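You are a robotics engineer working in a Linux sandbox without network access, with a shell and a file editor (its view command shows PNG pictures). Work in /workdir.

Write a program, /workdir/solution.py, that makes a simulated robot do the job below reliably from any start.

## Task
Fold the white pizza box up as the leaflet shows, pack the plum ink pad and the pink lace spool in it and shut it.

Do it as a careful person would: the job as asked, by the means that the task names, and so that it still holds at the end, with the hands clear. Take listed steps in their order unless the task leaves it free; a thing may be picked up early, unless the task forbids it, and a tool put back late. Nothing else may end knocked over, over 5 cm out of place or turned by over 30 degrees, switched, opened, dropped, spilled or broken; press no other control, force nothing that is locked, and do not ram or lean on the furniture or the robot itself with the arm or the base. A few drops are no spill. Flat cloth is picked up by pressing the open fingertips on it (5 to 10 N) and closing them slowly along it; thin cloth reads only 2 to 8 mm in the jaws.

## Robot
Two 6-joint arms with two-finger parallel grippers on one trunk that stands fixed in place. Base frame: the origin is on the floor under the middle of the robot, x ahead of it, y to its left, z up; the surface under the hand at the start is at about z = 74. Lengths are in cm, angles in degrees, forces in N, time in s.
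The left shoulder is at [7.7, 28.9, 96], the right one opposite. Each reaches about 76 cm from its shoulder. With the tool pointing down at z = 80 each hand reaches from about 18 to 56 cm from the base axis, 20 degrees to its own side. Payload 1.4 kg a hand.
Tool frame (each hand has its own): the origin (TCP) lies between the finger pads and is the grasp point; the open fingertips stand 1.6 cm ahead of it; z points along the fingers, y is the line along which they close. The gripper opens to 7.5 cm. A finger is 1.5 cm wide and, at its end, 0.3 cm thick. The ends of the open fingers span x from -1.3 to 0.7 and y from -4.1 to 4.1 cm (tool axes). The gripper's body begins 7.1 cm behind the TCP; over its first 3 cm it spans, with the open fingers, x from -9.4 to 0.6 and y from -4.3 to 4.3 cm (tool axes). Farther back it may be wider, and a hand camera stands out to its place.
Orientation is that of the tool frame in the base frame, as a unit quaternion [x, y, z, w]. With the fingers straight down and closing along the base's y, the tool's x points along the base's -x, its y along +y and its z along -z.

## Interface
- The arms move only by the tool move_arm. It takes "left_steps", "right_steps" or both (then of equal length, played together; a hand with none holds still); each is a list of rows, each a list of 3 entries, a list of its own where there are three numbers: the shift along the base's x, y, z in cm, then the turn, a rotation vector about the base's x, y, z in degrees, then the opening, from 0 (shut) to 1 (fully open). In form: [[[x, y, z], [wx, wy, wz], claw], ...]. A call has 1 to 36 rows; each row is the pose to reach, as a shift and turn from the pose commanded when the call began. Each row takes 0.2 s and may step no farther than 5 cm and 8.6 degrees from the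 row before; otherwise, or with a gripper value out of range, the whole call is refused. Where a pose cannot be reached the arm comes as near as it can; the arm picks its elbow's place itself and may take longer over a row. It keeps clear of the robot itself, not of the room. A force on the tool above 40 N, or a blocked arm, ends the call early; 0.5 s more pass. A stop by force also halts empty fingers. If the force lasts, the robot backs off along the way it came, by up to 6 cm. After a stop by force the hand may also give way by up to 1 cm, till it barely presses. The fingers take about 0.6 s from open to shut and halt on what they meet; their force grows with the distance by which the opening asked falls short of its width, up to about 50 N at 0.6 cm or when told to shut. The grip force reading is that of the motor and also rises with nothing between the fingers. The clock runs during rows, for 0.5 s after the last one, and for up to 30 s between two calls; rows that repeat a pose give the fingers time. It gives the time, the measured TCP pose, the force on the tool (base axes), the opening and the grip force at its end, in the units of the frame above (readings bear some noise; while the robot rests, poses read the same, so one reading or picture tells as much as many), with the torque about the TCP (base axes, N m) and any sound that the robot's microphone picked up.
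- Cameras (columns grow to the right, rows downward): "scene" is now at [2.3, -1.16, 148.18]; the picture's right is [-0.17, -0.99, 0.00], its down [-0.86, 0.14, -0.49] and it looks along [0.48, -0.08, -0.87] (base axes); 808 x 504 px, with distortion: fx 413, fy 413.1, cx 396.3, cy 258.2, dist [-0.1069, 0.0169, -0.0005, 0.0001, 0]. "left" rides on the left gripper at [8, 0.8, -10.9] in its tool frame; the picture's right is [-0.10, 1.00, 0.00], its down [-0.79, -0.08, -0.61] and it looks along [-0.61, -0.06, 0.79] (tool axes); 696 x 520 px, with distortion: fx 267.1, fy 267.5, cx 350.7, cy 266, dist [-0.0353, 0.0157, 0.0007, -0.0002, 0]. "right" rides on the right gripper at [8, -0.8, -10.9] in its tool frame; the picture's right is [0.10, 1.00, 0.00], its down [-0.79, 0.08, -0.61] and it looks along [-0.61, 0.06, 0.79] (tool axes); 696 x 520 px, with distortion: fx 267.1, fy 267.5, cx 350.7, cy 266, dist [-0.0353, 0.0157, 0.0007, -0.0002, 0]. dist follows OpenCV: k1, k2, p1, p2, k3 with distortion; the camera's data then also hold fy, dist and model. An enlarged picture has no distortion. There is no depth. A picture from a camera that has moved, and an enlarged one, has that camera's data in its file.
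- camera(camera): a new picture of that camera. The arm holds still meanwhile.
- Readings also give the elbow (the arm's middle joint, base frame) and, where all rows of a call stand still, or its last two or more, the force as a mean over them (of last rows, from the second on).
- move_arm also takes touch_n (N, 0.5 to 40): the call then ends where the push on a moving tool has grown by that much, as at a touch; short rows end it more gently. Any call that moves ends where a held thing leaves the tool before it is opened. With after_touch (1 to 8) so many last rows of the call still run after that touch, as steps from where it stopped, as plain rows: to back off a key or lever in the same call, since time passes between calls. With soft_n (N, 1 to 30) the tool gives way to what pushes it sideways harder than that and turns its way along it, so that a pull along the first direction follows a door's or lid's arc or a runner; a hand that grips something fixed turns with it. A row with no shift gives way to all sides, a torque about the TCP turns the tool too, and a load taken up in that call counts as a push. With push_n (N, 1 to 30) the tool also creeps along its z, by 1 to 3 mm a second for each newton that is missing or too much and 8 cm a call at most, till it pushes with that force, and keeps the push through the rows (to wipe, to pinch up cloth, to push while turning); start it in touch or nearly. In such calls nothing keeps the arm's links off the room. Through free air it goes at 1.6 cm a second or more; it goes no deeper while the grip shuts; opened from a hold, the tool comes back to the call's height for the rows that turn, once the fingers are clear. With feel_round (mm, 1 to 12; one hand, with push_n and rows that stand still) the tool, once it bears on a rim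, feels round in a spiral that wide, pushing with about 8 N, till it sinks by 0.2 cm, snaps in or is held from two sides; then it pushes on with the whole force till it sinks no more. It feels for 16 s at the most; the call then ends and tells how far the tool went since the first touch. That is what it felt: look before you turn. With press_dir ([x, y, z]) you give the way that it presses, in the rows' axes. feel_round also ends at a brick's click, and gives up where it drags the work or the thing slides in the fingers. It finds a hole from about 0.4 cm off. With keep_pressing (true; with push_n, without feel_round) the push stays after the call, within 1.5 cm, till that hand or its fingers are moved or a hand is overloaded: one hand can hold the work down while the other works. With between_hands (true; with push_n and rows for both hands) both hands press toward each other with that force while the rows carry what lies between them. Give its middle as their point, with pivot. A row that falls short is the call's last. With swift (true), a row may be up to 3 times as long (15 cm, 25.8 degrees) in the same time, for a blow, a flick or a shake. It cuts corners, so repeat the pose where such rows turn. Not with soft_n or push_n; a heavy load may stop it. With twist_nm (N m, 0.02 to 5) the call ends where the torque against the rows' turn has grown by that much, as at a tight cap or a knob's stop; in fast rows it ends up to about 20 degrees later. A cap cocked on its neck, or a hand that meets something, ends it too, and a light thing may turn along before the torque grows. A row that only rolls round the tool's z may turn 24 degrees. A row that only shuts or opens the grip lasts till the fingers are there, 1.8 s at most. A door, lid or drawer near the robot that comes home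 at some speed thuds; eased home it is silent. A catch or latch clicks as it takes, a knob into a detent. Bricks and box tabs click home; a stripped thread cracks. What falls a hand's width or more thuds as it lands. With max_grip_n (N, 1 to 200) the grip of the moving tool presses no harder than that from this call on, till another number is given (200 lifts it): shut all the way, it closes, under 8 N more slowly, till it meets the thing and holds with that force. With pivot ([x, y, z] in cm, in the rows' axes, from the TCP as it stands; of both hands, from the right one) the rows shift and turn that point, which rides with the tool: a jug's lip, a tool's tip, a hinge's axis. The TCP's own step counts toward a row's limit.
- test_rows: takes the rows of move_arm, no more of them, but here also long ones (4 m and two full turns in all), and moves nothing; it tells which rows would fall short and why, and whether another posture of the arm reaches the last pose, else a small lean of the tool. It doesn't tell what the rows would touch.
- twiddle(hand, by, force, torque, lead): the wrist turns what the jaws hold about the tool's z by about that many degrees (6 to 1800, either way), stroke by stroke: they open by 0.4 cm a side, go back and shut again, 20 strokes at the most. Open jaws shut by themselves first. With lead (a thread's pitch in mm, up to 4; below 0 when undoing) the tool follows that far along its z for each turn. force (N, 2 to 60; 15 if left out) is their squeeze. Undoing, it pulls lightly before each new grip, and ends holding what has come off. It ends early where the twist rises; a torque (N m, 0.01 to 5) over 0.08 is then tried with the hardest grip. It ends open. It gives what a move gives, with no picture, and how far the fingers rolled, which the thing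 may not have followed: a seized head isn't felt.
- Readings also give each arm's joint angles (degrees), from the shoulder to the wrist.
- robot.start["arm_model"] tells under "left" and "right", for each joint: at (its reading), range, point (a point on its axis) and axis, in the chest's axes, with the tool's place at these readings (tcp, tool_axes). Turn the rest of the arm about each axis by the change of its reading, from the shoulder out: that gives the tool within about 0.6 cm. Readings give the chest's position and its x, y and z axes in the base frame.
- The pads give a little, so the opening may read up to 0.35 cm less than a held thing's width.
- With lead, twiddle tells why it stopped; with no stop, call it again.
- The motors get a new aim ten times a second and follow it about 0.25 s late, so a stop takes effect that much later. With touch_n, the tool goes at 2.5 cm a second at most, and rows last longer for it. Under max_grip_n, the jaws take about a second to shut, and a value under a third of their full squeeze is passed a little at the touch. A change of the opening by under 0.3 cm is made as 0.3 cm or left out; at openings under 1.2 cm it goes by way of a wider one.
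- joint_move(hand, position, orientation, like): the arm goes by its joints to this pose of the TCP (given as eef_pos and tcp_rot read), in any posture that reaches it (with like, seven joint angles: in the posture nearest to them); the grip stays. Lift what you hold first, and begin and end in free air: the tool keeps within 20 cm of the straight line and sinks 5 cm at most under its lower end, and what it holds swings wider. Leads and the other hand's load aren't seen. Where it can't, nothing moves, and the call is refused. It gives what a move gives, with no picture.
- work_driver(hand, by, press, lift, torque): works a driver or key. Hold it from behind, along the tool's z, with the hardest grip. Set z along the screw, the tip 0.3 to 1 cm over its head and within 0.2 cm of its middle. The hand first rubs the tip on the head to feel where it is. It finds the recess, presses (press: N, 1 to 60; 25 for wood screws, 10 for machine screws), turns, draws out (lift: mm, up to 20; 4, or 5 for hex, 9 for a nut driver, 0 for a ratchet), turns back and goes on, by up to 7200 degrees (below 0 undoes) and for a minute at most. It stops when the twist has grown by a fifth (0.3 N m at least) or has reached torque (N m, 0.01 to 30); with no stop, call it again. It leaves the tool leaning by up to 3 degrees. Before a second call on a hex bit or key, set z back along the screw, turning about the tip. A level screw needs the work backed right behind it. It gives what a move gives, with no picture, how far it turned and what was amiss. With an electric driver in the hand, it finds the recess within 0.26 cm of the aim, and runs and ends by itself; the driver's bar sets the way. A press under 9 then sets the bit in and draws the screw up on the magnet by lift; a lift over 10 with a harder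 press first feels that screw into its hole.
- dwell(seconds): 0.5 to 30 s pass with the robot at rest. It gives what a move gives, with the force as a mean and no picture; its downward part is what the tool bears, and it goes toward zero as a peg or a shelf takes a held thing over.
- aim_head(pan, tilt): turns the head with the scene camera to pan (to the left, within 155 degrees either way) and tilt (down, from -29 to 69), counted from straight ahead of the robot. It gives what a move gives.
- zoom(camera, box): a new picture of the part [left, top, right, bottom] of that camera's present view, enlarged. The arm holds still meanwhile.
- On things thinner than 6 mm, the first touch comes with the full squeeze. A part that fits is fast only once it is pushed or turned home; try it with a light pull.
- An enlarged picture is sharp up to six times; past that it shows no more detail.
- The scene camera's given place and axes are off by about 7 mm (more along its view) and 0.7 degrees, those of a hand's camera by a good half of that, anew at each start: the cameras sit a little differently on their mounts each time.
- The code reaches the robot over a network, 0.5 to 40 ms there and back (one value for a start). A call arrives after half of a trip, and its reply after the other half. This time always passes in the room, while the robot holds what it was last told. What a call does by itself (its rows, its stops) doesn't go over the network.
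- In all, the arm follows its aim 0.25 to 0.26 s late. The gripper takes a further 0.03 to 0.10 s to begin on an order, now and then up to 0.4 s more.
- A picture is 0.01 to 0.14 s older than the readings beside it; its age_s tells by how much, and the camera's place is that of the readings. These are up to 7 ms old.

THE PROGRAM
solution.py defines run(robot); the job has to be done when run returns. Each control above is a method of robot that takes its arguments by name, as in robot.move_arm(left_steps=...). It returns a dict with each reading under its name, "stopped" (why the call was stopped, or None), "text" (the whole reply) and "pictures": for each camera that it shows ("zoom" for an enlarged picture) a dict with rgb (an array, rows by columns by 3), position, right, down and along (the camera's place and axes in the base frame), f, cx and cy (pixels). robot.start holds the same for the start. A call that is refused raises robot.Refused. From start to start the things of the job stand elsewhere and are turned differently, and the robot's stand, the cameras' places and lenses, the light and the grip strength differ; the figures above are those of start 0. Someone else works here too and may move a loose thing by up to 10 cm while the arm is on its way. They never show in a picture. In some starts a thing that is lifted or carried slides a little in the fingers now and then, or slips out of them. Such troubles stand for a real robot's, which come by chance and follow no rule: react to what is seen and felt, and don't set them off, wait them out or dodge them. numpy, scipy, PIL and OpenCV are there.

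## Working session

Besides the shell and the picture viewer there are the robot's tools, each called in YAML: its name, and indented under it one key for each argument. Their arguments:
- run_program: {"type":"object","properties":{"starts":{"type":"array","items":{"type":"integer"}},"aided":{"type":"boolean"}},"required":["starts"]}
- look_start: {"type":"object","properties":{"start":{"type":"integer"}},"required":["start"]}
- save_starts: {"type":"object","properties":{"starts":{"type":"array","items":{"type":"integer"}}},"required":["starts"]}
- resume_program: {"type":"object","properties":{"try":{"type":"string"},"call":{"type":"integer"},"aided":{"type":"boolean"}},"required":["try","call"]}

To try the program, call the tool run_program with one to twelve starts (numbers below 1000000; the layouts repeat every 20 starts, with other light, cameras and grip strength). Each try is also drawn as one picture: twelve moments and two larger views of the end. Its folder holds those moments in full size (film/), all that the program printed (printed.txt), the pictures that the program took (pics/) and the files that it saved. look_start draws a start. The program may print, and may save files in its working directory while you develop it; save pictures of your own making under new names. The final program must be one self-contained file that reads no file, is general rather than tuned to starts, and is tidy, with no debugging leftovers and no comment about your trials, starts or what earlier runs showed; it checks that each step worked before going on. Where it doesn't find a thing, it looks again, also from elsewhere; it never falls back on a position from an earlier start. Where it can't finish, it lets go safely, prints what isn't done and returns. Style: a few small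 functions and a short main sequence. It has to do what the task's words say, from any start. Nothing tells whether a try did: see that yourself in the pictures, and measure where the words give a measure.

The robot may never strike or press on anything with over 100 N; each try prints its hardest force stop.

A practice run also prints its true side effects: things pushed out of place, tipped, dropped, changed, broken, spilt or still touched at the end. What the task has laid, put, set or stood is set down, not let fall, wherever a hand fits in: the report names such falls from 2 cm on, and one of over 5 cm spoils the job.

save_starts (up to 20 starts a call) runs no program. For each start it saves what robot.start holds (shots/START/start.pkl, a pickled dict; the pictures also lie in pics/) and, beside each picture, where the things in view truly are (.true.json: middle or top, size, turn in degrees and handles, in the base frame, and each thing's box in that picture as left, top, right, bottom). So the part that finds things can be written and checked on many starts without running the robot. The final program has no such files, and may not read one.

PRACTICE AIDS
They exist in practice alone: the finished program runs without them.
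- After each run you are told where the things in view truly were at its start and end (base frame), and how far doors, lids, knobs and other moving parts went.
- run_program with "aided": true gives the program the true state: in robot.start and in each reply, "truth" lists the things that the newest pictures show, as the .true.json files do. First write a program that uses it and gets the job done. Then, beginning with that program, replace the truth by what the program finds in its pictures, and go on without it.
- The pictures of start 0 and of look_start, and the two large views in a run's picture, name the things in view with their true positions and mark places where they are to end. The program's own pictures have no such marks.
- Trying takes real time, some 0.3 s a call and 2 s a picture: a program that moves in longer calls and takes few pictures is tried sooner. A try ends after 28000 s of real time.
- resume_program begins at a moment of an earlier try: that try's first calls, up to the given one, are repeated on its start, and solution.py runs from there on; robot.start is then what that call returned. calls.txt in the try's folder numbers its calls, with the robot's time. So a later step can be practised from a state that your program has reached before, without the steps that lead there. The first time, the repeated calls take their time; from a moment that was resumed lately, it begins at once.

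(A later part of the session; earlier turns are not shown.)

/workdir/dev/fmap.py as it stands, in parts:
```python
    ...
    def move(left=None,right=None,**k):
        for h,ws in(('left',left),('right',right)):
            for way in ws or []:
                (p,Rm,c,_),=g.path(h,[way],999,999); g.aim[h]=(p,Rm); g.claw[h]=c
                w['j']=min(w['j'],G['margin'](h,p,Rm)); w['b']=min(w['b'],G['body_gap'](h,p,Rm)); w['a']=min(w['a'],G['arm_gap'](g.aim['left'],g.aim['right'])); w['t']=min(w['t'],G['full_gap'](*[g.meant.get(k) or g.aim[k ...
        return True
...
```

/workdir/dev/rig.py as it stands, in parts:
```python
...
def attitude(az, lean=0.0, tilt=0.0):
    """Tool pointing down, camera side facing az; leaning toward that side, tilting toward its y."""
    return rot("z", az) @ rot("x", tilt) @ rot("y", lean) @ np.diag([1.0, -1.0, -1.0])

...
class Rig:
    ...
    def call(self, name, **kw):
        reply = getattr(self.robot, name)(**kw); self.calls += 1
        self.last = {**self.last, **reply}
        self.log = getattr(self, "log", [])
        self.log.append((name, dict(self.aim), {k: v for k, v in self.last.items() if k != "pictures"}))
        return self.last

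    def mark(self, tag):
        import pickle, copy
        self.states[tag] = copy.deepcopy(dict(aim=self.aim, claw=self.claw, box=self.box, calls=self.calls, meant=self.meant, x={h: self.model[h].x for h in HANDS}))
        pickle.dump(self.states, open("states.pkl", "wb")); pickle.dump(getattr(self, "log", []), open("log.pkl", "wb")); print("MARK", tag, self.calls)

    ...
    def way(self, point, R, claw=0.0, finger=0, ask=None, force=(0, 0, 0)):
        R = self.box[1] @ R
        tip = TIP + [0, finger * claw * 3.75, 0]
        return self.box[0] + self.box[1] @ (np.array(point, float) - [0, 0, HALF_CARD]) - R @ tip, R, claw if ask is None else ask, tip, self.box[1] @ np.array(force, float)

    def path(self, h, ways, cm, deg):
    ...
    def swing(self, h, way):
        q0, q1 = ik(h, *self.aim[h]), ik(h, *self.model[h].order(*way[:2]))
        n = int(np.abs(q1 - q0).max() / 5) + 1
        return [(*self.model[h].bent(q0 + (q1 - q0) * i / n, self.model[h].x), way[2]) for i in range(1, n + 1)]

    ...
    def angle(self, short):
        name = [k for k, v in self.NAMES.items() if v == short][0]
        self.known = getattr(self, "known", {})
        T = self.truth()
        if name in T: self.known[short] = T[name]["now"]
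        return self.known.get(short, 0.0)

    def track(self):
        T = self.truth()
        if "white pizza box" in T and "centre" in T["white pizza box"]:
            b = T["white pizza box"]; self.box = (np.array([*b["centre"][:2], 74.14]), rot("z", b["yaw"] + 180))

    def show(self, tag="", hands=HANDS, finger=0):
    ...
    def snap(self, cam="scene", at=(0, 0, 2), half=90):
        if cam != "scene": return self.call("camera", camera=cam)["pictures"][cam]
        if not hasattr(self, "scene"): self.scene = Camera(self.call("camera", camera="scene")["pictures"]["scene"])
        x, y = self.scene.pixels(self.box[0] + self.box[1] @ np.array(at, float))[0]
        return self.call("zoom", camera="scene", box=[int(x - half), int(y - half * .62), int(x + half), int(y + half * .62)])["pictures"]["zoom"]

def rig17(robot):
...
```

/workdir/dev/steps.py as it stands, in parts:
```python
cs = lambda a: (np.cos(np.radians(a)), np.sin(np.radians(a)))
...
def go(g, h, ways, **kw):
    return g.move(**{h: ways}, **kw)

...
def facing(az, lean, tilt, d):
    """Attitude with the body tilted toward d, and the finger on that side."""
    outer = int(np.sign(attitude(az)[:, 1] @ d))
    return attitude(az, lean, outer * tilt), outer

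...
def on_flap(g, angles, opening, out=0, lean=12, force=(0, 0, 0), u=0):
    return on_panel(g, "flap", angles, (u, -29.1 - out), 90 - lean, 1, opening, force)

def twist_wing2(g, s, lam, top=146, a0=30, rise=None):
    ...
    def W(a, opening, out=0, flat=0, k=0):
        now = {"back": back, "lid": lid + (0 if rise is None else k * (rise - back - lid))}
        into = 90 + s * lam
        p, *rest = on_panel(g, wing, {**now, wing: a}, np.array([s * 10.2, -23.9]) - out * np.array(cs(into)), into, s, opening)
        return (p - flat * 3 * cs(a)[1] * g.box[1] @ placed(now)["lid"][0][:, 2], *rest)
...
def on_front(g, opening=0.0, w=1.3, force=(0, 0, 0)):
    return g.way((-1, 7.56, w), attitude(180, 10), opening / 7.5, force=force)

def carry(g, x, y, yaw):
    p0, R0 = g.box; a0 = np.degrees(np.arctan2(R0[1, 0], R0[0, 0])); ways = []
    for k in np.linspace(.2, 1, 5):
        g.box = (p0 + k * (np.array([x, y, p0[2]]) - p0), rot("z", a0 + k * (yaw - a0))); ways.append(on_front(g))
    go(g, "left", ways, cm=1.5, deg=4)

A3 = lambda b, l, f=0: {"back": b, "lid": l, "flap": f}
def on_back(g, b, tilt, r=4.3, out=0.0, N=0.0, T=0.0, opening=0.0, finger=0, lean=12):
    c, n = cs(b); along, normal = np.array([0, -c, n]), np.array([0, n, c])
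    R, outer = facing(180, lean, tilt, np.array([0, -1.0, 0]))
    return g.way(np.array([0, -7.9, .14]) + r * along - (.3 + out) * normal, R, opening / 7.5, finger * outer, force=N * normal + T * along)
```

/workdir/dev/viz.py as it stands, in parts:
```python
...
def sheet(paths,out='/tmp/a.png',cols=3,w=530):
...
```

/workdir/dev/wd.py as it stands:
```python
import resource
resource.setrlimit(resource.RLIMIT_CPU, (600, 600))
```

resume_program:
  try: "044_start17"
  call: 153
  aided: true

```text
start 17: the program ran to its end; ended at 485 s after 18 calls; force stops 0; side effects: kit box front is still touched; kit box inner is still touched; picture: runs/045_start17/film.png
truly, at the start (base frame, cm): white pizza box middle [36.2, 5.1, 74.1], turned 178.0 degrees; plum ink pad middle [47.3, 34.3, 74.8], turned -69.0 degrees; white pizza box inside top [36.2, 4.9, 74.3], turned 178.0 degrees; pink lace spool middle [47.8, -30.7, 74.9], turned -83.0 degrees; white pizza box wall top middle [36.7, 18.2, 74.1], turned to -0.0 degrees (shut 90.0, open 0.0); white pizza box front wall middle [36.6, 15.4, 74.1], turned to -0.0 degrees (shut 90.0, open 0.0); white pizza box inner wall middle [36.8, 20.9, 74.1], turned to 0.0 degrees (shut 90.0, open 0.0); white pizza box lid middle [35.5, -15.0, 74.1], turned to 0.0 degrees (shut 90.0, open 0.0); white pizza box back wall middle [35.8, -5.2, 74.1], turned to -0.0 degrees (shut 90.0, open 0.0); white pizza box right lid wing middle [25.4, -14.9, 74.1], turned to 0.0 degrees (shut 90.0, open 0.0); white pizza box right back ear middle [24.8, -4.8, 74.1], turned to 0.0 degrees (shut 90.0, open 0.0); white pizza box right front ear middle [25.5, 16.0, 74.1], turned to -0.0 degrees (shut 90.0, open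 0.0); white pizza box left front ear middle [47.6, 15.2, 74.1], turned to -0.0 degrees (shut 90.0, open 0.0); white pizza box lid flap middle [35.1, -24.3, 74.1], turned to 0.0 degrees (shut 90.0, open 0.0); white pizza box left lid wing middle [45.5, -15.7, 74.1], turned to 0.0 degrees (shut 90.0, open 0.0); white pizza box left back ear middle [46.9, -5.6, 74.1], turned to 0.0 degrees (shut 90.0, open 0.0)
truly, at the end (base frame, cm): white pizza box middle [40.2, 6.3, 74.1], turned 167.0 degrees; plum ink pad middle [47.3, 34.3, 74.8], turned -69.0 degrees; white pizza box inside top [40.1, 6.1, 74.3], turned 167.0 degrees; pink lace spool middle [47.8, -30.7, 74.9], turned -83.0 degrees; white pizza box inner wall middle [41.8, 13.4, 76.7], turned to 100.5 degrees (shut 90.0, open 0.0); white pizza box front wall middle [41.9, 14.0, 76.6], turned to 90.0 degrees (shut 90.0, open 0.0); white pizza box wall top middle [41.8, 13.7, 79.0], turned to 80.0 degrees (shut 90.0, open 0.0); white pizza box right side middle [31.7, 8.2, 76.6], turned to 88.8 degrees (shut 90.0, open 0.0); white pizza box left side middle [48.6, 4.3, 76.6], turned to 88.8 degrees (shut 90.0, open 0.0); white pizza box lid flap middle [37.2, -6.5, 94.3], turned to -0.8 degrees (shut 90.0, open 0.0); white pizza box right back ear middle [32.6, 0.1, 76.6], turned to 85.6 degrees (shut 90.0, open 0.0); white pizza box left back ear middle [44.3, -2.6, 76.6], turned to 85.6 degrees (shut 90.0, open 0.0); white pizza box back wall middle [38.0, -3.0, 75.9], turned to 46.7 degrees (shut 90.0, open 0.0); white pizza box lid middle [37.5, -5.5, 85.0], turned to 36.8 degrees (shut 90.0, open 0.0); white pizza box right lid wing middle [27.7, -3.2, 85.3], turned to 0.1 degrees (shut 90.0, open 0.0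); white pizza box left lid wing middle [46.1, -5.6, 85.5], turned to 82.0 degrees (shut 90.0, open 0.0)
truly, parts that move: white pizza box wall top turns from 90 (shut) to 0 (open) degrees: -0 at the start, -0 to 80.5 on the way, 80 at the end; white pizza box front wall turns from 90 (shut) to 0 (open) degrees: -0 at the start, -0 to 90.5 on the way, 90 at the end; white pizza box inner wall turns from 90 (shut) to 0 (open) degrees: 0 at the start, 0 to 100.9 on the way, 100.5 at the end; white pizza box lid turns from 90 (shut) to 0 (open) degrees: 0 at the start, 0 to 56.4 on the way, 36.8 at the end; white pizza box back wall turns from 90 (shut) to 0 (open) degrees: -0 at the start, -0 to 89.9 on the way, 46.7 at the end; white pizza box right lid wing turns from 90 (shut) to 0 (open) degrees: 0 at the start, 0 to 0.1 on the way, 0.1 at the end; white pizza box right back ear turns from 90 (shut) to 0 (open) degrees: 0 at the start, 0 to 89.6 on the way, 85.6 at the end; white pizza box right front ear turns from 90 (shut) to 0 (open) degrees: -0 at the start, -0 to 89.9 on the way, 89.6 at the end
pinch#155 L[-0.95 7.48 1.49] f[0.7 -0.5 -3.9]|2 w0.8 box[0. -0.1 0.1] -5 t0 far=89 near=89 nFe=90 fBe=82 nBe=83 front=90 top=80 inner=101 back=9 lid=28 fW=82
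carried#156 L[-1.35 7.68 1.39] f[0.8 -0.4 -2.6]|7 w0.8 box[-0.1 -0. -0. ] -13 t0 
MARK fixed 156
grip#157 R[-0.1 -26.2 10.43] f[5.3 15.3 -9.1]|1 w0.2 box[0. 0. 0.1] -13 t0 
up#158 L[-1.05 7.71 1.39] f[0.7 -0.4 -2.6]|6 w0.8 R[-0.23 -18.39 16.88] f[0.2 -2.4 5.9]|5 w0.2 box[0. 0. -0.] -13 t0 lid=53
b=35#159 L[-0.98 7.61 1.42] f[0.8 -0.2 -3. ]|6 w0.8 R[-0.19 -16.73 18.68] f[1.7 -1.9 5.6]|6 w0.2 box[0. 0. 0.2] -13 t1 lid=44 flap=-3
b=45#160 L[-0.99 7.54 1.39] f[0.7 0.1 -2.4]|5 w0.9 R[-0.34 -13.49 19.98] f[1.8 -0.6 5.1]|7 w0.2 box[0. -0.1 0.3] -13 t2 fBe=84 lid=47
b=55#161 L[-0.96 7.5 1.41] f[0.7 0.1 -2.6]|6 w0.9 R[-0.22 -10.14 20.55] f[0.9 0.2 7.2]|7 w0.2 box[0. -0.1 0.3] -13 t2 nBe=85 lid=49
free#163 box[0.1 -0.1 0.1] -13 t0 nBe=83 back=11 lid=35 flap=-0
MARK up 163
behind#165 R[0.07 -12.17 0.92] f[0.6 5.9 -2.4]|4 w0.0 box[0.2 0.1 0.1] -13 t0 fBe=82 back=15 lid=44
push#166 L[-0.9 7.82 1.4 ] f[0.6 -0.7 -2.5]|4 w0.9 R[-0.02 -9.9 4.01] f[0.3 7.5 0.3]|7 w0.0 box[0.2 0.4 0.2] -13 t1 fBe=87 nBe=87 back=60 lid=37
push#167 L[-0.9 7.82 1.39] f[0.5 -0.7 -2.3]|6 w0.8 R[-0.1 -7.9 4.56] f[0.3 9.6 -3.5]|3 w0.0 box[0.1 0.3 0.2] -13 t1 fBe=90 nBe=90 back=89
rest#169 box[0.2 0.4 -0. ] -13 t0 fBe=86 nBe=86 back=47
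MARK back 169
```

```bash
cd /workdir; sed -i 's/np.array(\[s \* 10.2, -23.9\]) - out/np.array([s * 10.1, -24.1]) - out/' dev/steps.py; cat > dev/e35.py <<'EOF'
def run(robot):
    g = rig17(robot); g.expect = {"far": 89, "near": 89, "front": 90, "top": 80, "inner": 100, "lid": 37, "back": 47, "far wing": 82, **{f"{a} {b} ear": 85 for a in ("far", "near") for b in ("front", "back")}}
    g.track(); h = "right"; g.known = {"back": 47}
    carry(g, 40, 6, -20); g.track()
    twist_wing2(g, -1, 3, top=144, a0=10, rise=70); g.expect["near wing"] = 86; g.mark("wing2")
    g.snap(at=(0, -8, 6), half=170); g.show("look", [])
    carry(g, 40, 6, -3); g.track(); b0, l0 = g.angle("back"), g.angle("lid")
    F = lambda b, l, f, o, out=0: on_flap(g, A3(b, l, f), o, out, lean=32, u=1)
    go(g, h, g.swing(h, F(b0, l0, 0, 6, 4)) + [F(b0, l0, 0, 6)] + [F(b0, l0, 0, 0)] * 5); g.show("grip", [h])
    g.expect.update(back=14, lid=0, flap=146)
    for part in np.split(np.linspace(0, 1, 21), 3):
        go(g, h, [F(b0 + (14 - b0) * k, l0 + (0 - l0) * k, 146 * k, 0) for k in part], cm=2); g.show("flap", [h])
    g.call("dwell", seconds=7); g.expect.update(back=30, lid=22, flap=88)
    go(g, h, [F(14 + 16 * k, 25 * k, 146 - 58 * k, 0) for k in np.linspace(0, 1, 9)] + [F(30, 22, 88, 3)] * 4 + [F(30, 22, 88, 3, 4)], cm=2); g.show("rest", [h])
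    go(g, h, g.swing(h, g.way((0, -26, 24), attitude(200, 20))))
    g.snap(at=(0, -8, 6), half=170); g.show("look", []); g.mark("flap")
EOF
timeout 120 python3 dev/mk.py e35.py 045_start17 back
```

```text
resume call 169
dry ok, rows 138
twist_wing2:569<run:595 {'rbox': (-0.1, 'flap/1')}
twist_wing2:571<run:595 {'rbox': (-0.1, 'flap/1')}
run:602 {'rbox': (0.4, 'lid/1')}
run:604 {'rbox': (-0.1, 'lid/1'), 'TRUE': (-2.3, ''), 'arms': (-0.6, ''), 'rjoint': (1.3, [48.0, 48.0, 63.0, 87.0, 144.0, 45.0])}
run:605 {'rjoint': (3.5, [45.0, 44.0, 66.0, 85.0, 140.0, 41.0]), 'TRUE': (-0.5, '')}
```

```bash
cd /workdir; sed -i 's/F(14 + 16 \* k, 25 \* k, 146 - 58 \* k, 0) for k in np.linspace(0, 1, 9)\] + \[F(30, 22, 88, 3)\] \* 4 + \[F(30, 22, 88, 3, 4)\]/F(14 + 11 * k, 8 * k, 146 - 58 * k, 0) for k in np.linspace(0, 1, 9)] + [F(25, 8, 88, 4)] * 4 + [F(25, 8, 88, 4, 4)]/; s/g.expect.update(back=30, lid=22, flap=88)/g.expect.update(back=25, lid=8, flap=88)/' dev/e35.py; timeout 120 python3 dev/mk.py e35.py 045_start17 back
```

```text
resume call 169
dry ok, rows 136
twist_wing2:569<run:595 {'rbox': (-0.1, 'flap/1')}
twist_wing2:571<run:595 {'rbox': (-0.1, 'flap/1')}
run:602 {'rbox': (0.4, 'lid/1')}
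run:604 {'rbox': (-0.1, 'lid/1')}
```

resume_program:
  try: "045_start17"
  call: 169
  aided: true

```text
start 17: the program ran to its end; ended at 536 s after 17 calls; force stops 0; side effects: kit box front is still touched; kit box inner is still touched; picture: runs/046_start17/film.png
truly, at the start (base frame, cm): white pizza box middle [36.2, 5.1, 74.1], turned 178.0 degrees; plum ink pad middle [47.3, 34.3, 74.8], turned -69.0 degrees; white pizza box inside top [36.2, 4.9, 74.3], turned 178.0 degrees; pink lace spool middle [47.8, -30.7, 74.9], turned -83.0 degrees; white pizza box wall top middle [36.7, 18.2, 74.1], turned to -0.0 degrees (shut 90.0, open 0.0); white pizza box front wall middle [36.6, 15.4, 74.1], turned to -0.0 degrees (shut 90.0, open 0.0); white pizza box inner wall middle [36.8, 20.9, 74.1], turned to 0.0 degrees (shut 90.0, open 0.0); white pizza box lid middle [35.5, -15.0, 74.1], turned to 0.0 degrees (shut 90.0, open 0.0); white pizza box back wall middle [35.8, -5.2, 74.1], turned to -0.0 degrees (shut 90.0, open 0.0); white pizza box right lid wing middle [25.4, -14.9, 74.1], turned to 0.0 degrees (shut 90.0, open 0.0); white pizza box right back ear middle [24.8, -4.8, 74.1], turned to 0.0 degrees (shut 90.0, open 0.0); white pizza box right front ear middle [25.5, 16.0, 74.1], turned to -0.0 degrees (shut 90.0, open 0.0); white pizza box left front ear middle [47.6, 15.2, 74.1], turned to -0.0 degrees (shut 90.0, open 0.0); white pizza box lid flap middle [35.1, -24.3, 74.1], turned to 0.0 degrees (shut 90.0, open 0.0); white pizza box left lid wing middle [45.5, -15.7, 74.1], turned to 0.0 degrees (shut 90.0, open 0.0); white pizza box left back ear middle [46.9, -5.6, 74.1], turned to 0.0 degrees (shut 90.0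, open 0.0)
truly, at the end (base frame, cm): white pizza box middle [40.0, 6.0, 74.1], turned 177.0 degrees; plum ink pad middle [47.3, 34.3, 74.8], turned -69.0 degrees; white pizza box inside top [40.0, 5.8, 74.3], turned 177.0 degrees; pink lace spool middle [47.8, -30.7, 74.9], turned -83.0 degrees; white pizza box inner wall middle [40.4, 13.3, 76.7], turned to 100.5 degrees (shut 90.0, open 0.0); white pizza box front wall middle [40.5, 13.9, 76.6], turned to 89.9 degrees (shut 90.0, open 0.0); white pizza box wall top middle [40.4, 13.6, 79.0], turned to 80.0 degrees (shut 90.0, open 0.0); white pizza box right front ear middle [34.7, 13.9, 76.6], turned to 89.6 degrees (shut 90.0, open 0.0); white pizza box left front ear middle [46.2, 13.2, 76.6], turned to 89.6 degrees (shut 90.0, open 0.0); white pizza box right side middle [31.3, 6.5, 76.6], turned to 88.8 degrees (shut 90.0, open 0.0); white pizza box left side middle [48.7, 5.5, 76.6], turned to 88.8 degrees (shut 90.0, open 0.0); white pizza box lid flap middle [38.6, -17.7, 85.2], turned to 85.0 degrees (shut 90.0, open 0.0); white pizza box right back ear middle [33.5, -1.6, 76.6], turned to 82.8 degrees (shut 90.0, open 0.0); white pizza box left back ear middle [45.6, -2.3, 76.6], turned to 82.5 degrees (shut 90.0, open 0.0); white pizza box back wall middle [39.4, -4.3, 74.6], turned to 9.8 degrees (shut 90.0, open 0.0); white pizza box lid middle [38.9, -12.7, 79.2], turned to 25.2 degrees (shut 90.0, open 0.0)
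truly, parts that move: white pizza box wall top turns from 90 (shut) to 0 (open) degrees: -0 at the start, -0 to 80.5 on the way, 80 at the end; white pizza box front wall turns from 90 (shut) to 0 (open) degrees: -0 at the start, -0 to 90.5 on the way, 89.9 at the end; white pizza box inner wall turns from 90 (shut) to 0 (open) degrees: 0 at the start, 0 to 100.9 on the way, 100.5 at the end; white pizza box lid turns from 90 (shut) to 0 (open) degrees: 0 at the start, 0 to 53.2 on the way, 25.2 at the end; white pizza box back wall turns from 90 (shut) to 0 (open) degrees: -0 at the start, -0 to 89.9 on the way, 9.8 at the end; white pizza box right lid wing turns from 90 (shut) to 0 (open) degrees: 0 at the start, 0 to 142.2 on the way, 83.8 at the end; white pizza box right back ear turns from 90 (shut) to 0 (open) degrees: 0 at the start, 0 to 89.6 on the way, 82.8 at the end; white pizza box right front ear turns from 90 (shut) to 0 (open) degrees: -0 at the start, -0 to 89.6 on the way, 89.6 at the end
astride#171 R[-10.18 -13.15 14.59] f[-1.7 -0.3 4.4]|2 w7.0 box[0. 0. 0.1] -19 t0 far=89 near=89 fFe=90 fBe=86 nBe=86 front=90 top=80 inner=100 back=48 lid=41 fW=82
grip 56.7#172 R[-10.09 -12.55 14.59] f[-2.3 -0.7 6.1]|3 w0.2 box[0. -0.1 0.1] -19 t0 back=44 lid=39 nW=10
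wing 144#173 R[-6.77 -14.5 14.09] f[2. -1.7 9.8]|4 w0.2 box[0. -0.1 0.1] -19 t0 back=40 lid=31 flap=-12 nW=142
rest#175 box[0. -0.1 -0. ] -19 t0 back=42 lid=29 flap=-1 nW=84
MARK wing2 175
look#177 box[0. -0.1 -0. ] -19 t0 
grip#179 R[0.99 -17.25 18.48] f[-0.8 -1. 3. ]|3 w0.2 box[-0.1 -0. -0. ] -3 t0 fBe=84 nBe=84 lid=33
flap#180 R[0.82 -20.1 15.93] f[-0.9 -1.5 4.3]|4 w0.2 box[-0.1 -0. 0.1] -3 t0 fBe=82 nBe=83 lid=38 flap=37
flap#181 R[0.9 -23.48 10.94] f[-2. 2.3 6.2]|1 w0.2 box[-0.1 -0.1 -0. ] -3 t0 lid=29 flap=90
flap#182 R[0.85 -25.4 4.46] f[-1.5 3.8 4.4]|3 w0.2 box[-0.2 -0.1 -0. ] -3 t0 back=-0 lid=15 flap=144
rest#184 R[0.94 -22.16 14.7 ] f[-2.3 3.1 6.1]|4 w4.0 box[-0.2 -0.2 -0. ] -3 t0 lid=25 flap=85
look#186 box[-0.2 -0.2 -0. ] -3 t0 back=10
MARK flap 186
```

```bash
cd /workdir; cat >> dev/steps.py <<'EOF'

def on_lid(g, b, l, r, tilt, out=0.0, N=0.0, T=0.0, lean=12):
    (cb, nb), (c, n) = cs(b), cs(b + l); along, normal = np.array([0, -c, n]), np.array([0, n, c])
    R, outer = facing(180, lean, tilt, np.array([0, -1.0, 0]))
    return g.way(np.array([0, -7.9 - 4.8 * cb, .14 + 4.8 * nb]) + r * along - (.3 + out) * normal, R, 0, force=N * normal + T * along)

def at_front(g, v, w, force=(0, 0, 0)):
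    return g.way((0, v, w), attitude(90, 48), 1, force=force)
EOF
cat > dev/e36.py <<'EOF'
def run(robot):
    g = rig17(robot); g.expect = {"far": 89, "near": 89, "front": 90, "top": 80, "inner": 100, "lid": 25, "back": 10, "far wing": 82, "near wing": 84, "flap": 85, **{f"{a} {b} ear": 85 for a in ("far", "near") for b in ("front", "back")}}
    g.track(); h = "right"; R = facing(180, 12, 55, np.array([0, -1.0, 0]))[0]
    go(g, h, g.swing(h, g.way((0, -30, 14), R)) + [g.way((0, -30, 6), R)]); g.expect["lid"] = 55
    go(g, h, [g.way((0, -22, 5), R), on_lid(g, 12, 50, 2.5, 55, .5)], cm=1.5); g.show("behind", [h])
    g.expect.update(back=50, lid=40)
    go(g, h, [on_lid(g, b, 50 - (b - 12) / 4, 2.5, 55, 0, 4, 2) for b in np.linspace(12, 55, 6)], cm=1); g.show("push"); g.mark("half")
    go(g, "left", [on_front(g, 3)] * 3 + [on_front(g, 3, 9)])
    go(g, "left", g.swing("left", at_front(g, 13, 10)) + [at_front(g, 11, 3.3), at_front(g, 9.1, 3.3)], cm=2); g.show("stop"); g.mark("stop")
    g.expect.update(back=90, lid=35)
    g.move(left=[at_front(g, 9.1, 3.3, (0, -4, 0))], right=[on_lid(g, b, 38, 2.5, 55, 0, 4.5, 2) for b in np.linspace(60, 91, 5)], cm=1); g.show("up"); g.snap(at=(0, 0, 6), half=110); g.mark("backup")
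    for part in ((45, 52, 58), (64, 70, 75), (80, 85, 90)):
        go(g, h, [on_lid(g, 91, l, 2.5, np.interp(l, (40, 90), (55, 40)), 0, 6, 4) for l in part], cm=.5); g.show(f"l={part[-1]}"); g.snap(at=(0, 0, 6), half=110)
    go(g, h, [on_lid(g, 91, 90, 2.5, 40, 0, 14, 6)] * 3, cm=.5); g.show("pressed"); g.snap(at=(0, 0, 6), half=110); g.mark("down")
EOF
timeout 120 python3 dev/mk.py e36.py 046_start17 flap
```

```text
resume call 186
dry ok, rows 92
run:603 {'rbox': (0.3, 'lid/1')}
```

resume_program:
  try: "046_start17"
  call: 186
  aided: true

```text
start 17: the program ran to its end; ended at 560 s after 16 calls; force stops 0; side effects: kit box lid is still touched; kit box flap is still touched; picture: runs/047_start17/film.png
truly, at the start (base frame, cm): white pizza box middle [36.2, 5.1, 74.1], turned 178.0 degrees; plum ink pad middle [47.3, 34.3, 74.8], turned -69.0 degrees; white pizza box inside top [36.2, 4.9, 74.3], turned 178.0 degrees; pink lace spool middle [47.8, -30.7, 74.9], turned -83.0 degrees; white pizza box wall top middle [36.7, 18.2, 74.1], turned to -0.0 degrees (shut 90.0, open 0.0); white pizza box front wall middle [36.6, 15.4, 74.1], turned to -0.0 degrees (shut 90.0, open 0.0); white pizza box inner wall middle [36.8, 20.9, 74.1], turned to 0.0 degrees (shut 90.0, open 0.0); white pizza box lid middle [35.5, -15.0, 74.1], turned to 0.0 degrees (shut 90.0, open 0.0); white pizza box back wall middle [35.8, -5.2, 74.1], turned to -0.0 degrees (shut 90.0, open 0.0); white pizza box right lid wing middle [25.4, -14.9, 74.1], turned to 0.0 degrees (shut 90.0, open 0.0); white pizza box right back ear middle [24.8, -4.8, 74.1], turned to 0.0 degrees (shut 90.0, open 0.0); white pizza box right front ear middle [25.5,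 16.0, 74.1], turned to -0.0 degrees (shut 90.0, open 0.0); white pizza box left front ear middle [47.6, 15.2, 74.1], turned to -0.0 degrees (shut 90.0, open 0.0); white pizza box lid flap middle [35.1, -24.3, 74.1], turned to 0.0 degrees (shut 90.0, open 0.0); white pizza box left lid wing middle [45.5, -15.7, 74.1], turned to 0.0 degrees (shut 90.0, open 0.0); white pizza box left back ear middle [46.9, -5.6, 74.1], turned to 0.0 degrees (shut 90.0, open 0.0)
truly, at the end (base frame, cm): white pizza box middle [40.9, 17.6, 74.1], turned 177.0 degrees; plum ink pad middle [47.3, 34.3, 74.8], turned -69.0 degrees; white pizza box inside top [40.9, 17.4, 74.3], turned 177.0 degrees; pink lace spool middle [47.8, -30.7, 74.9], turned -83.0 degrees; white pizza box lid middle [39.9, 0.8, 81.5], turned to 38.3 degrees (shut 90.0, open 0.0); white pizza box right back ear middle [34.4, 10.0, 76.6], turned to 82.7 degrees (shut 90.0, open 0.0); white pizza box back wall middle [40.3, 7.4, 74.8], turned to 16.0 degrees (shut 90.0, open 0.0); white pizza box left back ear middle [46.5, 9.4, 76.6], turned to 82.3 degrees (shut 90.0, open 0.0); white pizza box right side middle [32.2, 18.1, 76.6], turned to 88.9 degrees (shut 90.0, open 0.0); white pizza box right lid wing middle [31.6, 2.6, 82.8], turned to 83.7 degrees (shut 90.0, open 0.0); white pizza box left side middle [49.6, 17.1, 76.6], turned to 88.9 degrees (shut 90.0, open 0.0); white pizza box inner wall middle [41.3, 24.8, 76.7], turned to 95.1 degrees (shut 90.0, open 0.0); white pizza box wall top middle [41.3, 25.2, 79.0], turned to 84.0 degrees (shut 90.0, open 0.0); white pizza box lid flap middle [39.8, -2.0, 88.8], turned to 84.9 degrees (shut 90.0, open 0.0); white pizza box left lid wing middle [48.5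, 1.6, 82.8], turned to 81.9 degrees (shut 90.0, open 0.0); white pizza box front wall middle [41.3, 25.5, 76.6], turned to 89.4 degrees (shut 90.0, open 0.0)
truly, parts that move: white pizza box wall top turns from 90 (shut) to 0 (open) degrees: -0 at the start, -0 to 84 on the way, 84 at the end; white pizza box front wall turns from 90 (shut) to 0 (open) degrees: -0 at the start, -0 to 90.5 on the way, 89.4 at the end; white pizza box inner wall turns from 90 (shut) to 0 (open) degrees: 0 at the start, 0 to 100.5 on the way, 95.1 at the end; white pizza box lid turns from 90 (shut) to 0 (open) degrees: 0 at the start, 0 to 49 on the way, 38.3 at the end; white pizza box back wall turns from 90 (shut) to 0 (open) degrees: -0 at the start, -0 to 48.3 on the way, 16 at the end; white pizza box right lid wing turns from 90 (shut) to 0 (open) degrees: 0 at the start, 0 to 142.2 on the way, 83.7 at the end; white pizza box right back ear turns from 90 (shut) to 0 (open) degrees: 0 at the start, 0 to 85.8 on the way, 82.7 at the end; white pizza box right front ear turns from 90 (shut) to 0 (open) degrees: -0 at the start, -0 to 90.5 on the way, 89.6 at the end
behind#188 R[-0.09 -14.93 4.8 ] f[3. 34.2 -21.7]|32 w0.0 box[0.1 2.1 0.2] -3 t1 far=89 near=89 nFe=90 fBe=82 front=90 top=83 inner=98 lid=48 flap=93 fW=82 nW=84
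push#189 L[-1.1 8.07 1.47] f[0.6 -1.8 -4.7]|3 w0.9 R[-0.26 -10.5 7.05] f[0.8 4.3 -0.6]|3 w0.0 box[-0. 0.6 0.1] -3 t0 fBe=86 nBe=86 top=80 inner=100 back=47 flap=85
MARK half 189
stop#191 L[0.11 7.62 4.98] f[2.6 -4.8 -14.6]|14 w7.5 R[-0.26 -10.47 7.08] f[0.8 3.9 -0.5]|1 w0.0 box[0.6 0.7 -0. ] 0 t0 top=83 inner=96
MARK stop 191
up#192 L[-0.18 7.96 3.97] f[-0.1 0.1 -0.7]|2 w7.5 R[-0.41 -6.36 7. ] f[0.8 1.7 -0. ]|4 w0.0 box[0.6 9. 0.1] -4 t0 nBe=83 back=22 lid=39
MARK backup 194
l=58#195 L[-0.2 7.96 3.95] f[-0.1 0.2 -0.5]|2 w7.5 R[-0.43 -5.71 6.27] f[0.8 1.8 -0.2]|2 w0.0 box[0.7 9.8 -0. ] -5 t0 fBe=82
l=75#197 L[-0.2 7.96 3.94] f[-0.1 0.4 -0.3]|2 w7.5 R[-0.31 -5.65 5.41] f[0.5 2.9 -2.3]|3 w0.0 box[0.8 10.3 0.1] -5 t0 
l=90#199 L[-0.21 7.96 3.93] f[-0.2 0.6 -0.1]|2 w7.5 R[-0.36 -5.94 4.35] f[0.3 2. -1.7]|3 w0.0 box[0.6 10.7 -0. ] -4 t0 back=21
pressed#201 L[-0.23 7.96 3.93] f[-0.2 0.5 -0.1]|2 w7.5 R[-0.8 -7.09 2.97] f[0.2 1.5 -1.9]|2 w0.0 box[0.3 11.6 -0. ] -3 t0 back=16
MARK down 202
```

```bash
cd /workdir; cat > dev/e36.py <<'EOF'
def run(robot):
    g = rig17(robot); g.expect = {"far": 89, "near": 89, "front": 90, "top": 80, "inner": 100, "lid": 35, "back": 47, "far wing": 82, "near wing": 84, "flap": 85, **{f"{a} {b} ear": 85 for a in ("far", "near") for b in ("front", "back")}}
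    h = "right"; g.expect.update(back=80, lid=35)
    go(g, h, [on_lid(g, b, 35, 2.5, 55, 0, 4, 2) for b in (65, 75, 85)], cm=1); g.show("push"); g.call("dwell", seconds=5); g.expect.update(back=45)
    go(g, h, [on_lid(g, b, 35, 2.5, 55) for b in (75, 60, 45)] + [on_lid(g, 45, 35, 2.5, 55, 3)], cm=1.5); g.show("free")
    go(g, "left", [on_front(g, 3)] * 3 + [on_front(g, 3, 9)]); g.track()
    go(g, "left", g.swing("left", at_front(g, 13, 10)) + [at_front(g, 11, 3.3), at_front(g, 9.1, 3.3)], cm=2); g.show("stop"); g.mark("stop")
    b0, l0 = g.angle("back"), g.angle("lid")
    go(g, h, [on_lid(g, b0, l0, 2.5, 55, 0, 1)], cm=1); g.show("touch")
    g.expect.update(back=90, lid=35)
    g.move(left=[at_front(g, 9.1, 3.3, (0, -3, 0))], right=[on_lid(g, b, l0, 2.5, 55, 0, 4.5, 2) for b in np.linspace(b0 + 8, 91, 5)], cm=1); g.show("up"); g.snap(at=(0, 0, 6), half=110); g.mark("backup")
    g.track()
    for part in ((45, 52, 58), (64, 70, 75), (80, 85, 90)):
        go(g, h, [on_lid(g, 91, l, 2.5, np.interp(l, (40, 90), (55, 40)), 0, 6, 4) for l in part], cm=.5); g.show(f"l={part[-1]}"); g.snap(at=(0, 0, 6), half=110)
    go(g, h, [on_lid(g, 91, 90, 2.5, 40, 0, 14, 6)] * 3, cm=.5); g.show("pressed"); g.snap(at=(0, 0, 6), half=110); g.mark("down")
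EOF
timeout 120 python3 dev/mk.py e36.py 047_start17 half
```

```text
resume call 189
dry ok, rows 82
run:603 {'rbox': (-0.1, 'lid/1')}
```

resume_program:
  try: "047_start17"
  call: 189
  aided: true

```text
start 17: the program ran to its end; ended at 572 s after 17 calls; force stops 0; side effects: kit box front is still touched; kit box lid is still touched; picture: runs/048_start17/film.png
truly, at the start (base frame, cm): white pizza box middle [36.2, 5.1, 74.1], turned 178.0 degrees; plum ink pad middle [47.3, 34.3, 74.8], turned -69.0 degrees; white pizza box inside top [36.2, 4.9, 74.3], turned 178.0 degrees; pink lace spool middle [47.8, -30.7, 74.9], turned -83.0 degrees; white pizza box wall top middle [36.7, 18.2, 74.1], turned to -0.0 degrees (shut 90.0, open 0.0); white pizza box front wall middle [36.6, 15.4, 74.1], turned to -0.0 degrees (shut 90.0, open 0.0); white pizza box inner wall middle [36.8, 20.9, 74.1], turned to 0.0 degrees (shut 90.0, open 0.0); white pizza box lid middle [35.5, -15.0, 74.1], turned to 0.0 degrees (shut 90.0, open 0.0); white pizza box back wall middle [35.8, -5.2, 74.1], turned to -0.0 degrees (shut 90.0, open 0.0); white pizza box right lid wing middle [25.4, -14.9, 74.1], turned to 0.0 degrees (shut 90.0, open 0.0); white pizza box right back ear middle [24.8, -4.8, 74.1], turned to 0.0 degrees (shut 90.0, open 0.0); white pizza box right front ear middle [25.5, 16.0, 74.1], turned to -0.0 degrees (shut 90.0, open 0.0); white pizza box left front ear middle [47.6, 15.2, 74.1], turned to -0.0 degrees (shut 90.0, open 0.0); white pizza box lid flap middle [35.1, -24.3, 74.1], turned to 0.0 degrees (shut 90.0, open 0.0); white pizza box left lid wing middle [45.5, -15.7, 74.1], turned to 0.0 degrees (shut 90.0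, open 0.0); white pizza box left back ear middle [46.9, -5.6, 74.1], turned to 0.0 degrees (shut 90.0, open 0.0)
truly, at the end (base frame, cm): white pizza box middle [40.5, 7.8, 74.1], turned 179.0 degrees; plum ink pad middle [47.3, 34.3, 74.8], turned -69.0 degrees; white pizza box inside top [40.5, 7.7, 74.3], turned 179.0 degrees; pink lace spool middle [47.8, -30.7, 74.9], turned -83.0 degrees; white pizza box wall top middle [40.7, 15.4, 79.0], turned to 79.9 degrees (shut 90.0, open 0.0); white pizza box front wall middle [40.7, 15.7, 76.6], turned to 90.5 degrees (shut 90.0, open 0.0); white pizza box inner wall middle [40.7, 15.0, 76.7], turned to 99.1 degrees (shut 90.0, open 0.0); white pizza box lid middle [40.5, 4.9, 84.4], turned to 43.4 degrees (shut 90.0, open 0.0); white pizza box right front ear middle [35.0, 15.5, 76.6], turned to 90.8 degrees (shut 90.0, open 0.0); white pizza box back wall middle [40.4, -0.1, 76.6], turned to 89.3 degrees (shut 90.0, open 0.0); white pizza box left back ear middle [46.4, 0.1, 76.6], turned to 89.5 degrees (shut 90.0, open 0.0); white pizza box right back ear middle [34.4, 0.4, 76.6], turned to 89.5 degrees (shut 90.0, open 0.0); white pizza box left lid wing middle [49.2, 6.2, 83.4], turned to 73.2 degrees (shut 90.0, open 0.0); white pizza box right lid wing middle [32.1, 6.7, 83.4], turned to 83.8 degrees (shut 90.0, open 0.0); white pizza box lid flap middle [40.6, 11.5, 88.6], turned to 85.1 degrees (shut 90.0, open 0.0); white pizza box left side middle [49.3, 7.6, 76.6], turned to 88.5 degrees (shut 90.0, open 0.0)
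truly, parts that move: white pizza box wall top turns from 90 (shut) to 0 (open) degrees: -0 at the start, -0 to 82.8 on the way, 79.9 at the end; white pizza box front wall turns from 90 (shut) to 0 (open) degrees: -0 at the start, -0 to 90.5 on the way, 90.5 at the end; white pizza box inner wall turns from 90 (shut) to 0 (open) degrees: 0 at the start, 0 to 100.5 on the way, 99.1 at the end; white pizza box lid turns from 90 (shut) to 0 (open) degrees: 0 at the start, 0 to 57.1 on the way, 43.4 at the end; white pizza box back wall turns from 90 (shut) to 0 (open) degrees: -0 at the start, -0 to 89.3 on the way, 89.3 at the end; white pizza box right lid wing turns from 90 (shut) to 0 (open) degrees: 0 at the start, 0 to 83.8 on the way, 83.8 at the end; white pizza box right back ear turns from 90 (shut) to 0 (open) degrees: 0 at the start, 0 to 89.5 on the way, 89.5 at the end; white pizza box right front ear turns from 90 (shut) to 0 (open) degrees: -0 at the start, -0 to 90.8 on the way, 90.8 at the end
push#190 L[-1.06 8.16 1.45] f[0.5 -2. -4.1]|6 w0.9 R[-0.36 -7.37 7.57] f[1.4 10.1 -4.6]|6 w0.0 box[0.1 0.7 0.1] -3 t0 near=89 fFe=90 nFe=90 fBe=88 nBe=88 front=90 top=80 inner=100 back=65 lid=57 fW=81 nW=84
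free#192 L[-1.08 8.06 1.45] f[0.5 -1.7 -4. ]|3 w0.9 R[0.11 -15.27 5.08] f[0.5 2.5 -0.2]|0 w0.0 box[0.1 0.6 -0. ] -3 t0 fBe=82 back=20 lid=35 flap=85
stop#194 L[-0.08 9.14 3.13] f[-0.7 1.5 2.6]|4 w7.5 R[-0.09 -15.89 5.04] f[0.6 2.3 -0. ]|1 w0.0 box[0. 0. -0.] -3 t0 nBe=83
MARK stop 194
touch#195 L[-0.08 9.14 3.13] f[-0.7 1.5 2.6]|4 w7.5 R[-0.28 -14.22 3.7 ] f[1.2 5.3 -2.1]|3 w0.0 box[0. 0. 0.1] -3 t0 
up#196 L[-0.03 8.84 3.22] f[-1.2 0.7 4.1]|3 w7.5 R[-0.23 -6.64 7.47] f[0.9 9.9 -5.1]|10 w0.0 box[0. -0.1 -0. ] -2 t0 fBe=89 nBe=89 back=81 lid=50 fW=77
MARK backup 198
l=58#199 L[0.19 9.68 2.92] f[-0.7 -3.3 2.4]|6 w7.5 R[0.03 -5.44 7.43] f[0.4 10. -8.8]|14 w0.0 box[0.3 0.7 -0. ] -2 t0 back=84 lid=48
l=75#201 L[0.21 10.07 2.68] f[-1. -4.2 3.2]|7 w7.5 R[0.14 -4.81 7.43] f[0.8 13.3 -15.8]|22 w0.0 box[0.4 1.1 -0. ] -2 t0 back=86 fW=75
l=90#203 L[0.15 10.29 2.62] f[-0.7 -5.8 1.9]|7 w7.5 R[0.16 -4.4 7.42] f[1.1 16.3 -23.2]|32 w0.0 box[0.4 1.3 -0. ] -1 t0 lid=45
pressed#205 L[0.13 10.29 2.61] f[-0.7 -5.7 2.1]|8 w7.5 R[0.06 -4.33 6.99] f[0.7 12.3 -25.5]|31 w0.0 box[0.4 1.3 -0. ] -1 t0 back=89 lid=44
MARK down 206
```

```bash
cd /workdir; python3 - <<'EOF'
import sys; sys.path.insert(0,'dev')
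from viz import *
import glob
f=sorted(glob.glob('runs/048_start17/pics/*zoom.png'))
sheet([f[0],f[-1]],cols=2,w=760)
EOF
```

```text
(no output)
```

View /tmp/a.png

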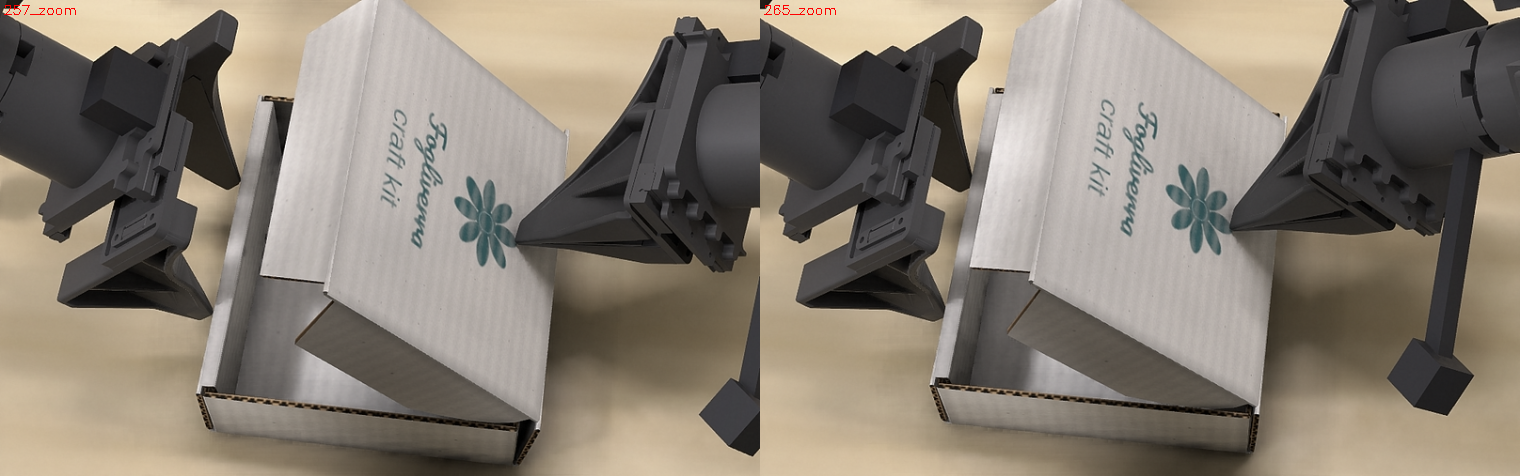

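```bash
cd /workdir; cat > dev/e37.py <<'EOF'
def run(robot):
    g = rig17(robot); g.expect = {"far": 89, "near": 89, "front": 90, "top": 80, "inner": 100, "lid": 40, "back": 20, "far wing": 82, "near wing": 84, "flap": 85, **{f"{a} {b} ear": 85 for a in ("far", "near") for b in ("front", "back")}}
    h = "right"
    go(g, h, [g.way((0, -17, 1.5), facing(180, 12, 55, np.array([0, -1.0, 0]))[0]), on_back(g, 20, 55, 4.6, .8), on_back(g, 22, 55, 4.2, 0, 2)], cm=1); g.show("touch")
    g.expect.update(back=90, lid=35)
    for part in ((30, 40, 50, 60), (70, 80, 91)):
        g.move(left=[at_front(g, 8.9, 3.3, (0, -5, 0))], right=[on_back(g, b, 55, 3.8, 0, 6) for b in part], cm=1); g.show("up")
    g.snap(at=(0, 0, 6), half=110); g.mark("backup"); g.track()
    for part in (((55, 2), (55, 4), (50, 6)), ((45, 7), (38, 7.5), (30, 7.5)), ((25, 7.5), (20, 7.5)), ((15, 7.5), (11, 7.5), (7, 7.5))):
        go(g, h, [on_back(g, 91, t, 3.8, 0, 7, 0, o, 1) for t, o in part], cm=.5, deg=3); g.show(f"t={part[-1]}", finger=1); g.snap(at=(0, 0, 6), half=110)
    g.mark("down")
EOF
timeout 120 python3 dev/mk.py e37.py 048_start17 stop
```

```text
resume call 194
dry ok, rows 49
run:602 {'rbox': (-0.1, 'lid/1')}
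run:608 {'rbox': (0.3, 'lid/1')}
run:608 {'rbox': (-0.1, 'lid/1')}
```

resume_program:
  try: "048_start17"
  call: 194
  aided: true

```text
start 17: the program ran to its end; ended at 576 s after 13 calls; force stops 0; side effects: kit box flap is still touched; kit box is still touched; picture: runs/049_start17/film.png
truly, at the start (base frame, cm): white pizza box middle [36.2, 5.1, 74.1], turned 178.0 degrees; plum ink pad middle [47.3, 34.3, 74.8], turned -69.0 degrees; white pizza box inside top [36.2, 4.9, 74.3], turned 178.0 degrees; pink lace spool middle [47.8, -30.7, 74.9], turned -83.0 degrees; white pizza box wall top middle [36.7, 18.2, 74.1], turned to -0.0 degrees (shut 90.0, open 0.0); white pizza box front wall middle [36.6, 15.4, 74.1], turned to -0.0 degrees (shut 90.0, open 0.0); white pizza box inner wall middle [36.8, 20.9, 74.1], turned to 0.0 degrees (shut 90.0, open 0.0); white pizza box lid middle [35.5, -15.0, 74.1], turned to 0.0 degrees (shut 90.0, open 0.0); white pizza box back wall middle [35.8, -5.2, 74.1], turned to -0.0 degrees (shut 90.0, open 0.0); white pizza box right lid wing middle [25.4, -14.9, 74.1], turned to 0.0 degrees (shut 90.0, open 0.0); white pizza box right back ear middle [24.8, -4.8, 74.1], turned to 0.0 degrees (shut 90.0, open 0.0); white pizza box right front ear middle [25.5, 16.0, 74.1], turned to -0.0 degrees (shut 90.0, open 0.0); white pizza box left front ear middle [47.6, 15.2, 74.1], turned to -0.0 degrees (shut 90.0, open 0.0); white pizza box lid flap middle [35.1, -24.3, 74.1], turned to 0.0 degrees (shut 90.0, open 0.0); white pizza box left lid wing middle [45.5, -15.7, 74.1], turned to 0.0 degrees (shut 90.0, open 0.0); white pizza box left back ear middle [46.9, -5.6, 74.1], turned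 to 0.0 degrees (shut 90.0, open 0.0)
truly, at the end (base frame, cm): white pizza box middle [41.8, 11.1, 81.6], turned 178.0 degrees; plum ink pad middle [47.3, 34.3, 74.8], turned -69.0 degrees; white pizza box inside top [41.8, 11.2, 81.8], turned 178.0 degrees; white pizza box inner wall middle [41.9, 15.8, 75.6], turned to 98.9 degrees (shut 90.0, open 0.0); white pizza box front wall middle [41.9, 15.9, 74.8], turned to 89.5 degrees (shut 90.0, open 0.0); white pizza box wall top middle [42.0, 18.1, 75.9], turned to 80.1 degrees (shut 90.0, open 0.0); white pizza box right front ear middle [36.2, 16.1, 75.2], turned to 89.6 degrees (shut 90.0, open 0.0); white pizza box right side middle [33.2, 13.8, 82.4], turned to 88.8 degrees (shut 90.0, open 0.0); white pizza box left side middle [50.5, 13.1, 82.4], turned to 88.8 degrees (shut 90.0, open 0.0); white pizza box back wall middle [41.7, 8.7, 91.5], turned to 20.6 degrees (shut 90.0, open 0.0); white pizza box right back ear middle [35.7, 11.2, 89.9], turned to 83.1 degrees (shut 90.0, open 0.0); white pizza box left back ear middle [47.8, 10.7, 89.9], turned to 82.8 degrees (shut 90.0, open 0.0); white pizza box lid middle [41.8, 13.4, 99.7], turned to 35.8 degrees (shut 90.0, open 0.0); white pizza box right lid wing middle [33.5, 15.4, 98.9], turned to 83.7 degrees (shut 90.0, open 0.0); white pizza box left lid wing middle [50.4, 14.7, 98.9], turned to 80.3 degrees (shut 90.0, open 0.0); white pizza box lid flap middle [42.1, 19.6, 104.5], turned to 85.0 degrees (shut 90.0, open 0.0)
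truly, parts that move: white pizza box wall top turns from 90 (shut) to 0 (open) degrees: -0 at the start, -0 to 82.8 on the way, 80.1 at the end; white pizza box front wall turns from 90 (shut) to 0 (open) degrees: -0 at the start, -0 to 90.5 on the way, 89.5 at the end; white pizza box inner wall turns from 90 (shut) to 0 (open) degrees: 0 at the start, 0 to 100.5 on the way, 98.9 at the end; white pizza box lid turns from 90 (shut) to 0 (open) degrees: 0 at the start, 0 to 57.1 on the way, 35.8 at the end; white pizza box back wall turns from 90 (shut) to 0 (open) degrees: -0 at the start, -0 to 66.8 on the way, 20.6 at the end; white pizza box right lid wing turns from 90 (shut) to 0 (open) degrees: 0 at the start, 0 to 83.8 on the way, 83.7 at the end; white pizza box right back ear turns from 90 (shut) to 0 (open) degrees: 0 at the start, 0 to 87.7 on the way, 83.1 at the end; white pizza box right front ear turns from 90 (shut) to 0 (open) degrees: -0 at the start, -0 to 90 on the way, 89.6 at the end
touch#195 L[-0.11 9.11 3.08] f[-1. 2.3 3.7]|3 w7.5 R[0.08 -11.98 1.43] f[0.9 3.2 0.4]|3 w0.0 box[-0. 0.1 -0. ] -3 t0 near=89 fFe=90 nFe=90 fBe=82 nBe=83 front=90 top=80 inner=99 back=23 lid=35 fW=80 nW=84
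up#196 L[-0.09 8.2 3.55] f[-0.6 -0.5 2.9]|3 w7.5 R[-0.26 -9.71 3.98] f[0.8 6.4 -0.6]|4 w0.0 box[-0. -1. 2.5] -3 t7 far=89 fBe=84 nBe=84 back=39 lid=32
up#197 L[-0.02 8.65 3.33] f[-0.5 -2.8 2.2]|5 w7.5 R[-0.31 -8.09 3.9 ] f[0.6 4.8 0.1]|6 w0.0 box[-0.1 -0.4 3.4] -3 t7 back=44
MARK backup 199
t=(50, 6)#200 L[3.6 8.31 3.71] f[-1.1 1.2 3.2]|1 w7.5 R[-0.27 -3.57 9.54] f[0.7 2.8 -0.2]|2 w6.0 box[0.4 -1.5 7.6] 3 t53 back=26 lid=35
t=(30, 7.5)#202 L[3.59 8.21 3.76] f[-1.1 1.6 3.3]|1 w7.5 R[0.09 0.13 9.54] f[0.4 3.3 -2.5]|3 w7.5 box[1. 1.1 7.7] -9 t76 
t=(20, 7.5)#204 L[3.59 8.2 3.77] f[-1.1 1.6 3.3]|1 w7.5 R[0.27 1.31 8.24] f[0.3 1.2 -1.2]|7 w7.5 box[1.2 2.5 7.6] -7 t75 back=24
t=(7, 7.5)#206 L[3.59 8.2 3.77] f[-1.1 1.6 3.3]|1 w7.5 R[0.48 2.32 6.1 ] f[0.3 -0.1 0.6]|6 w7.5 box[1.5 5.1 7.5] -2 t72 back=21
MARK down 207
```

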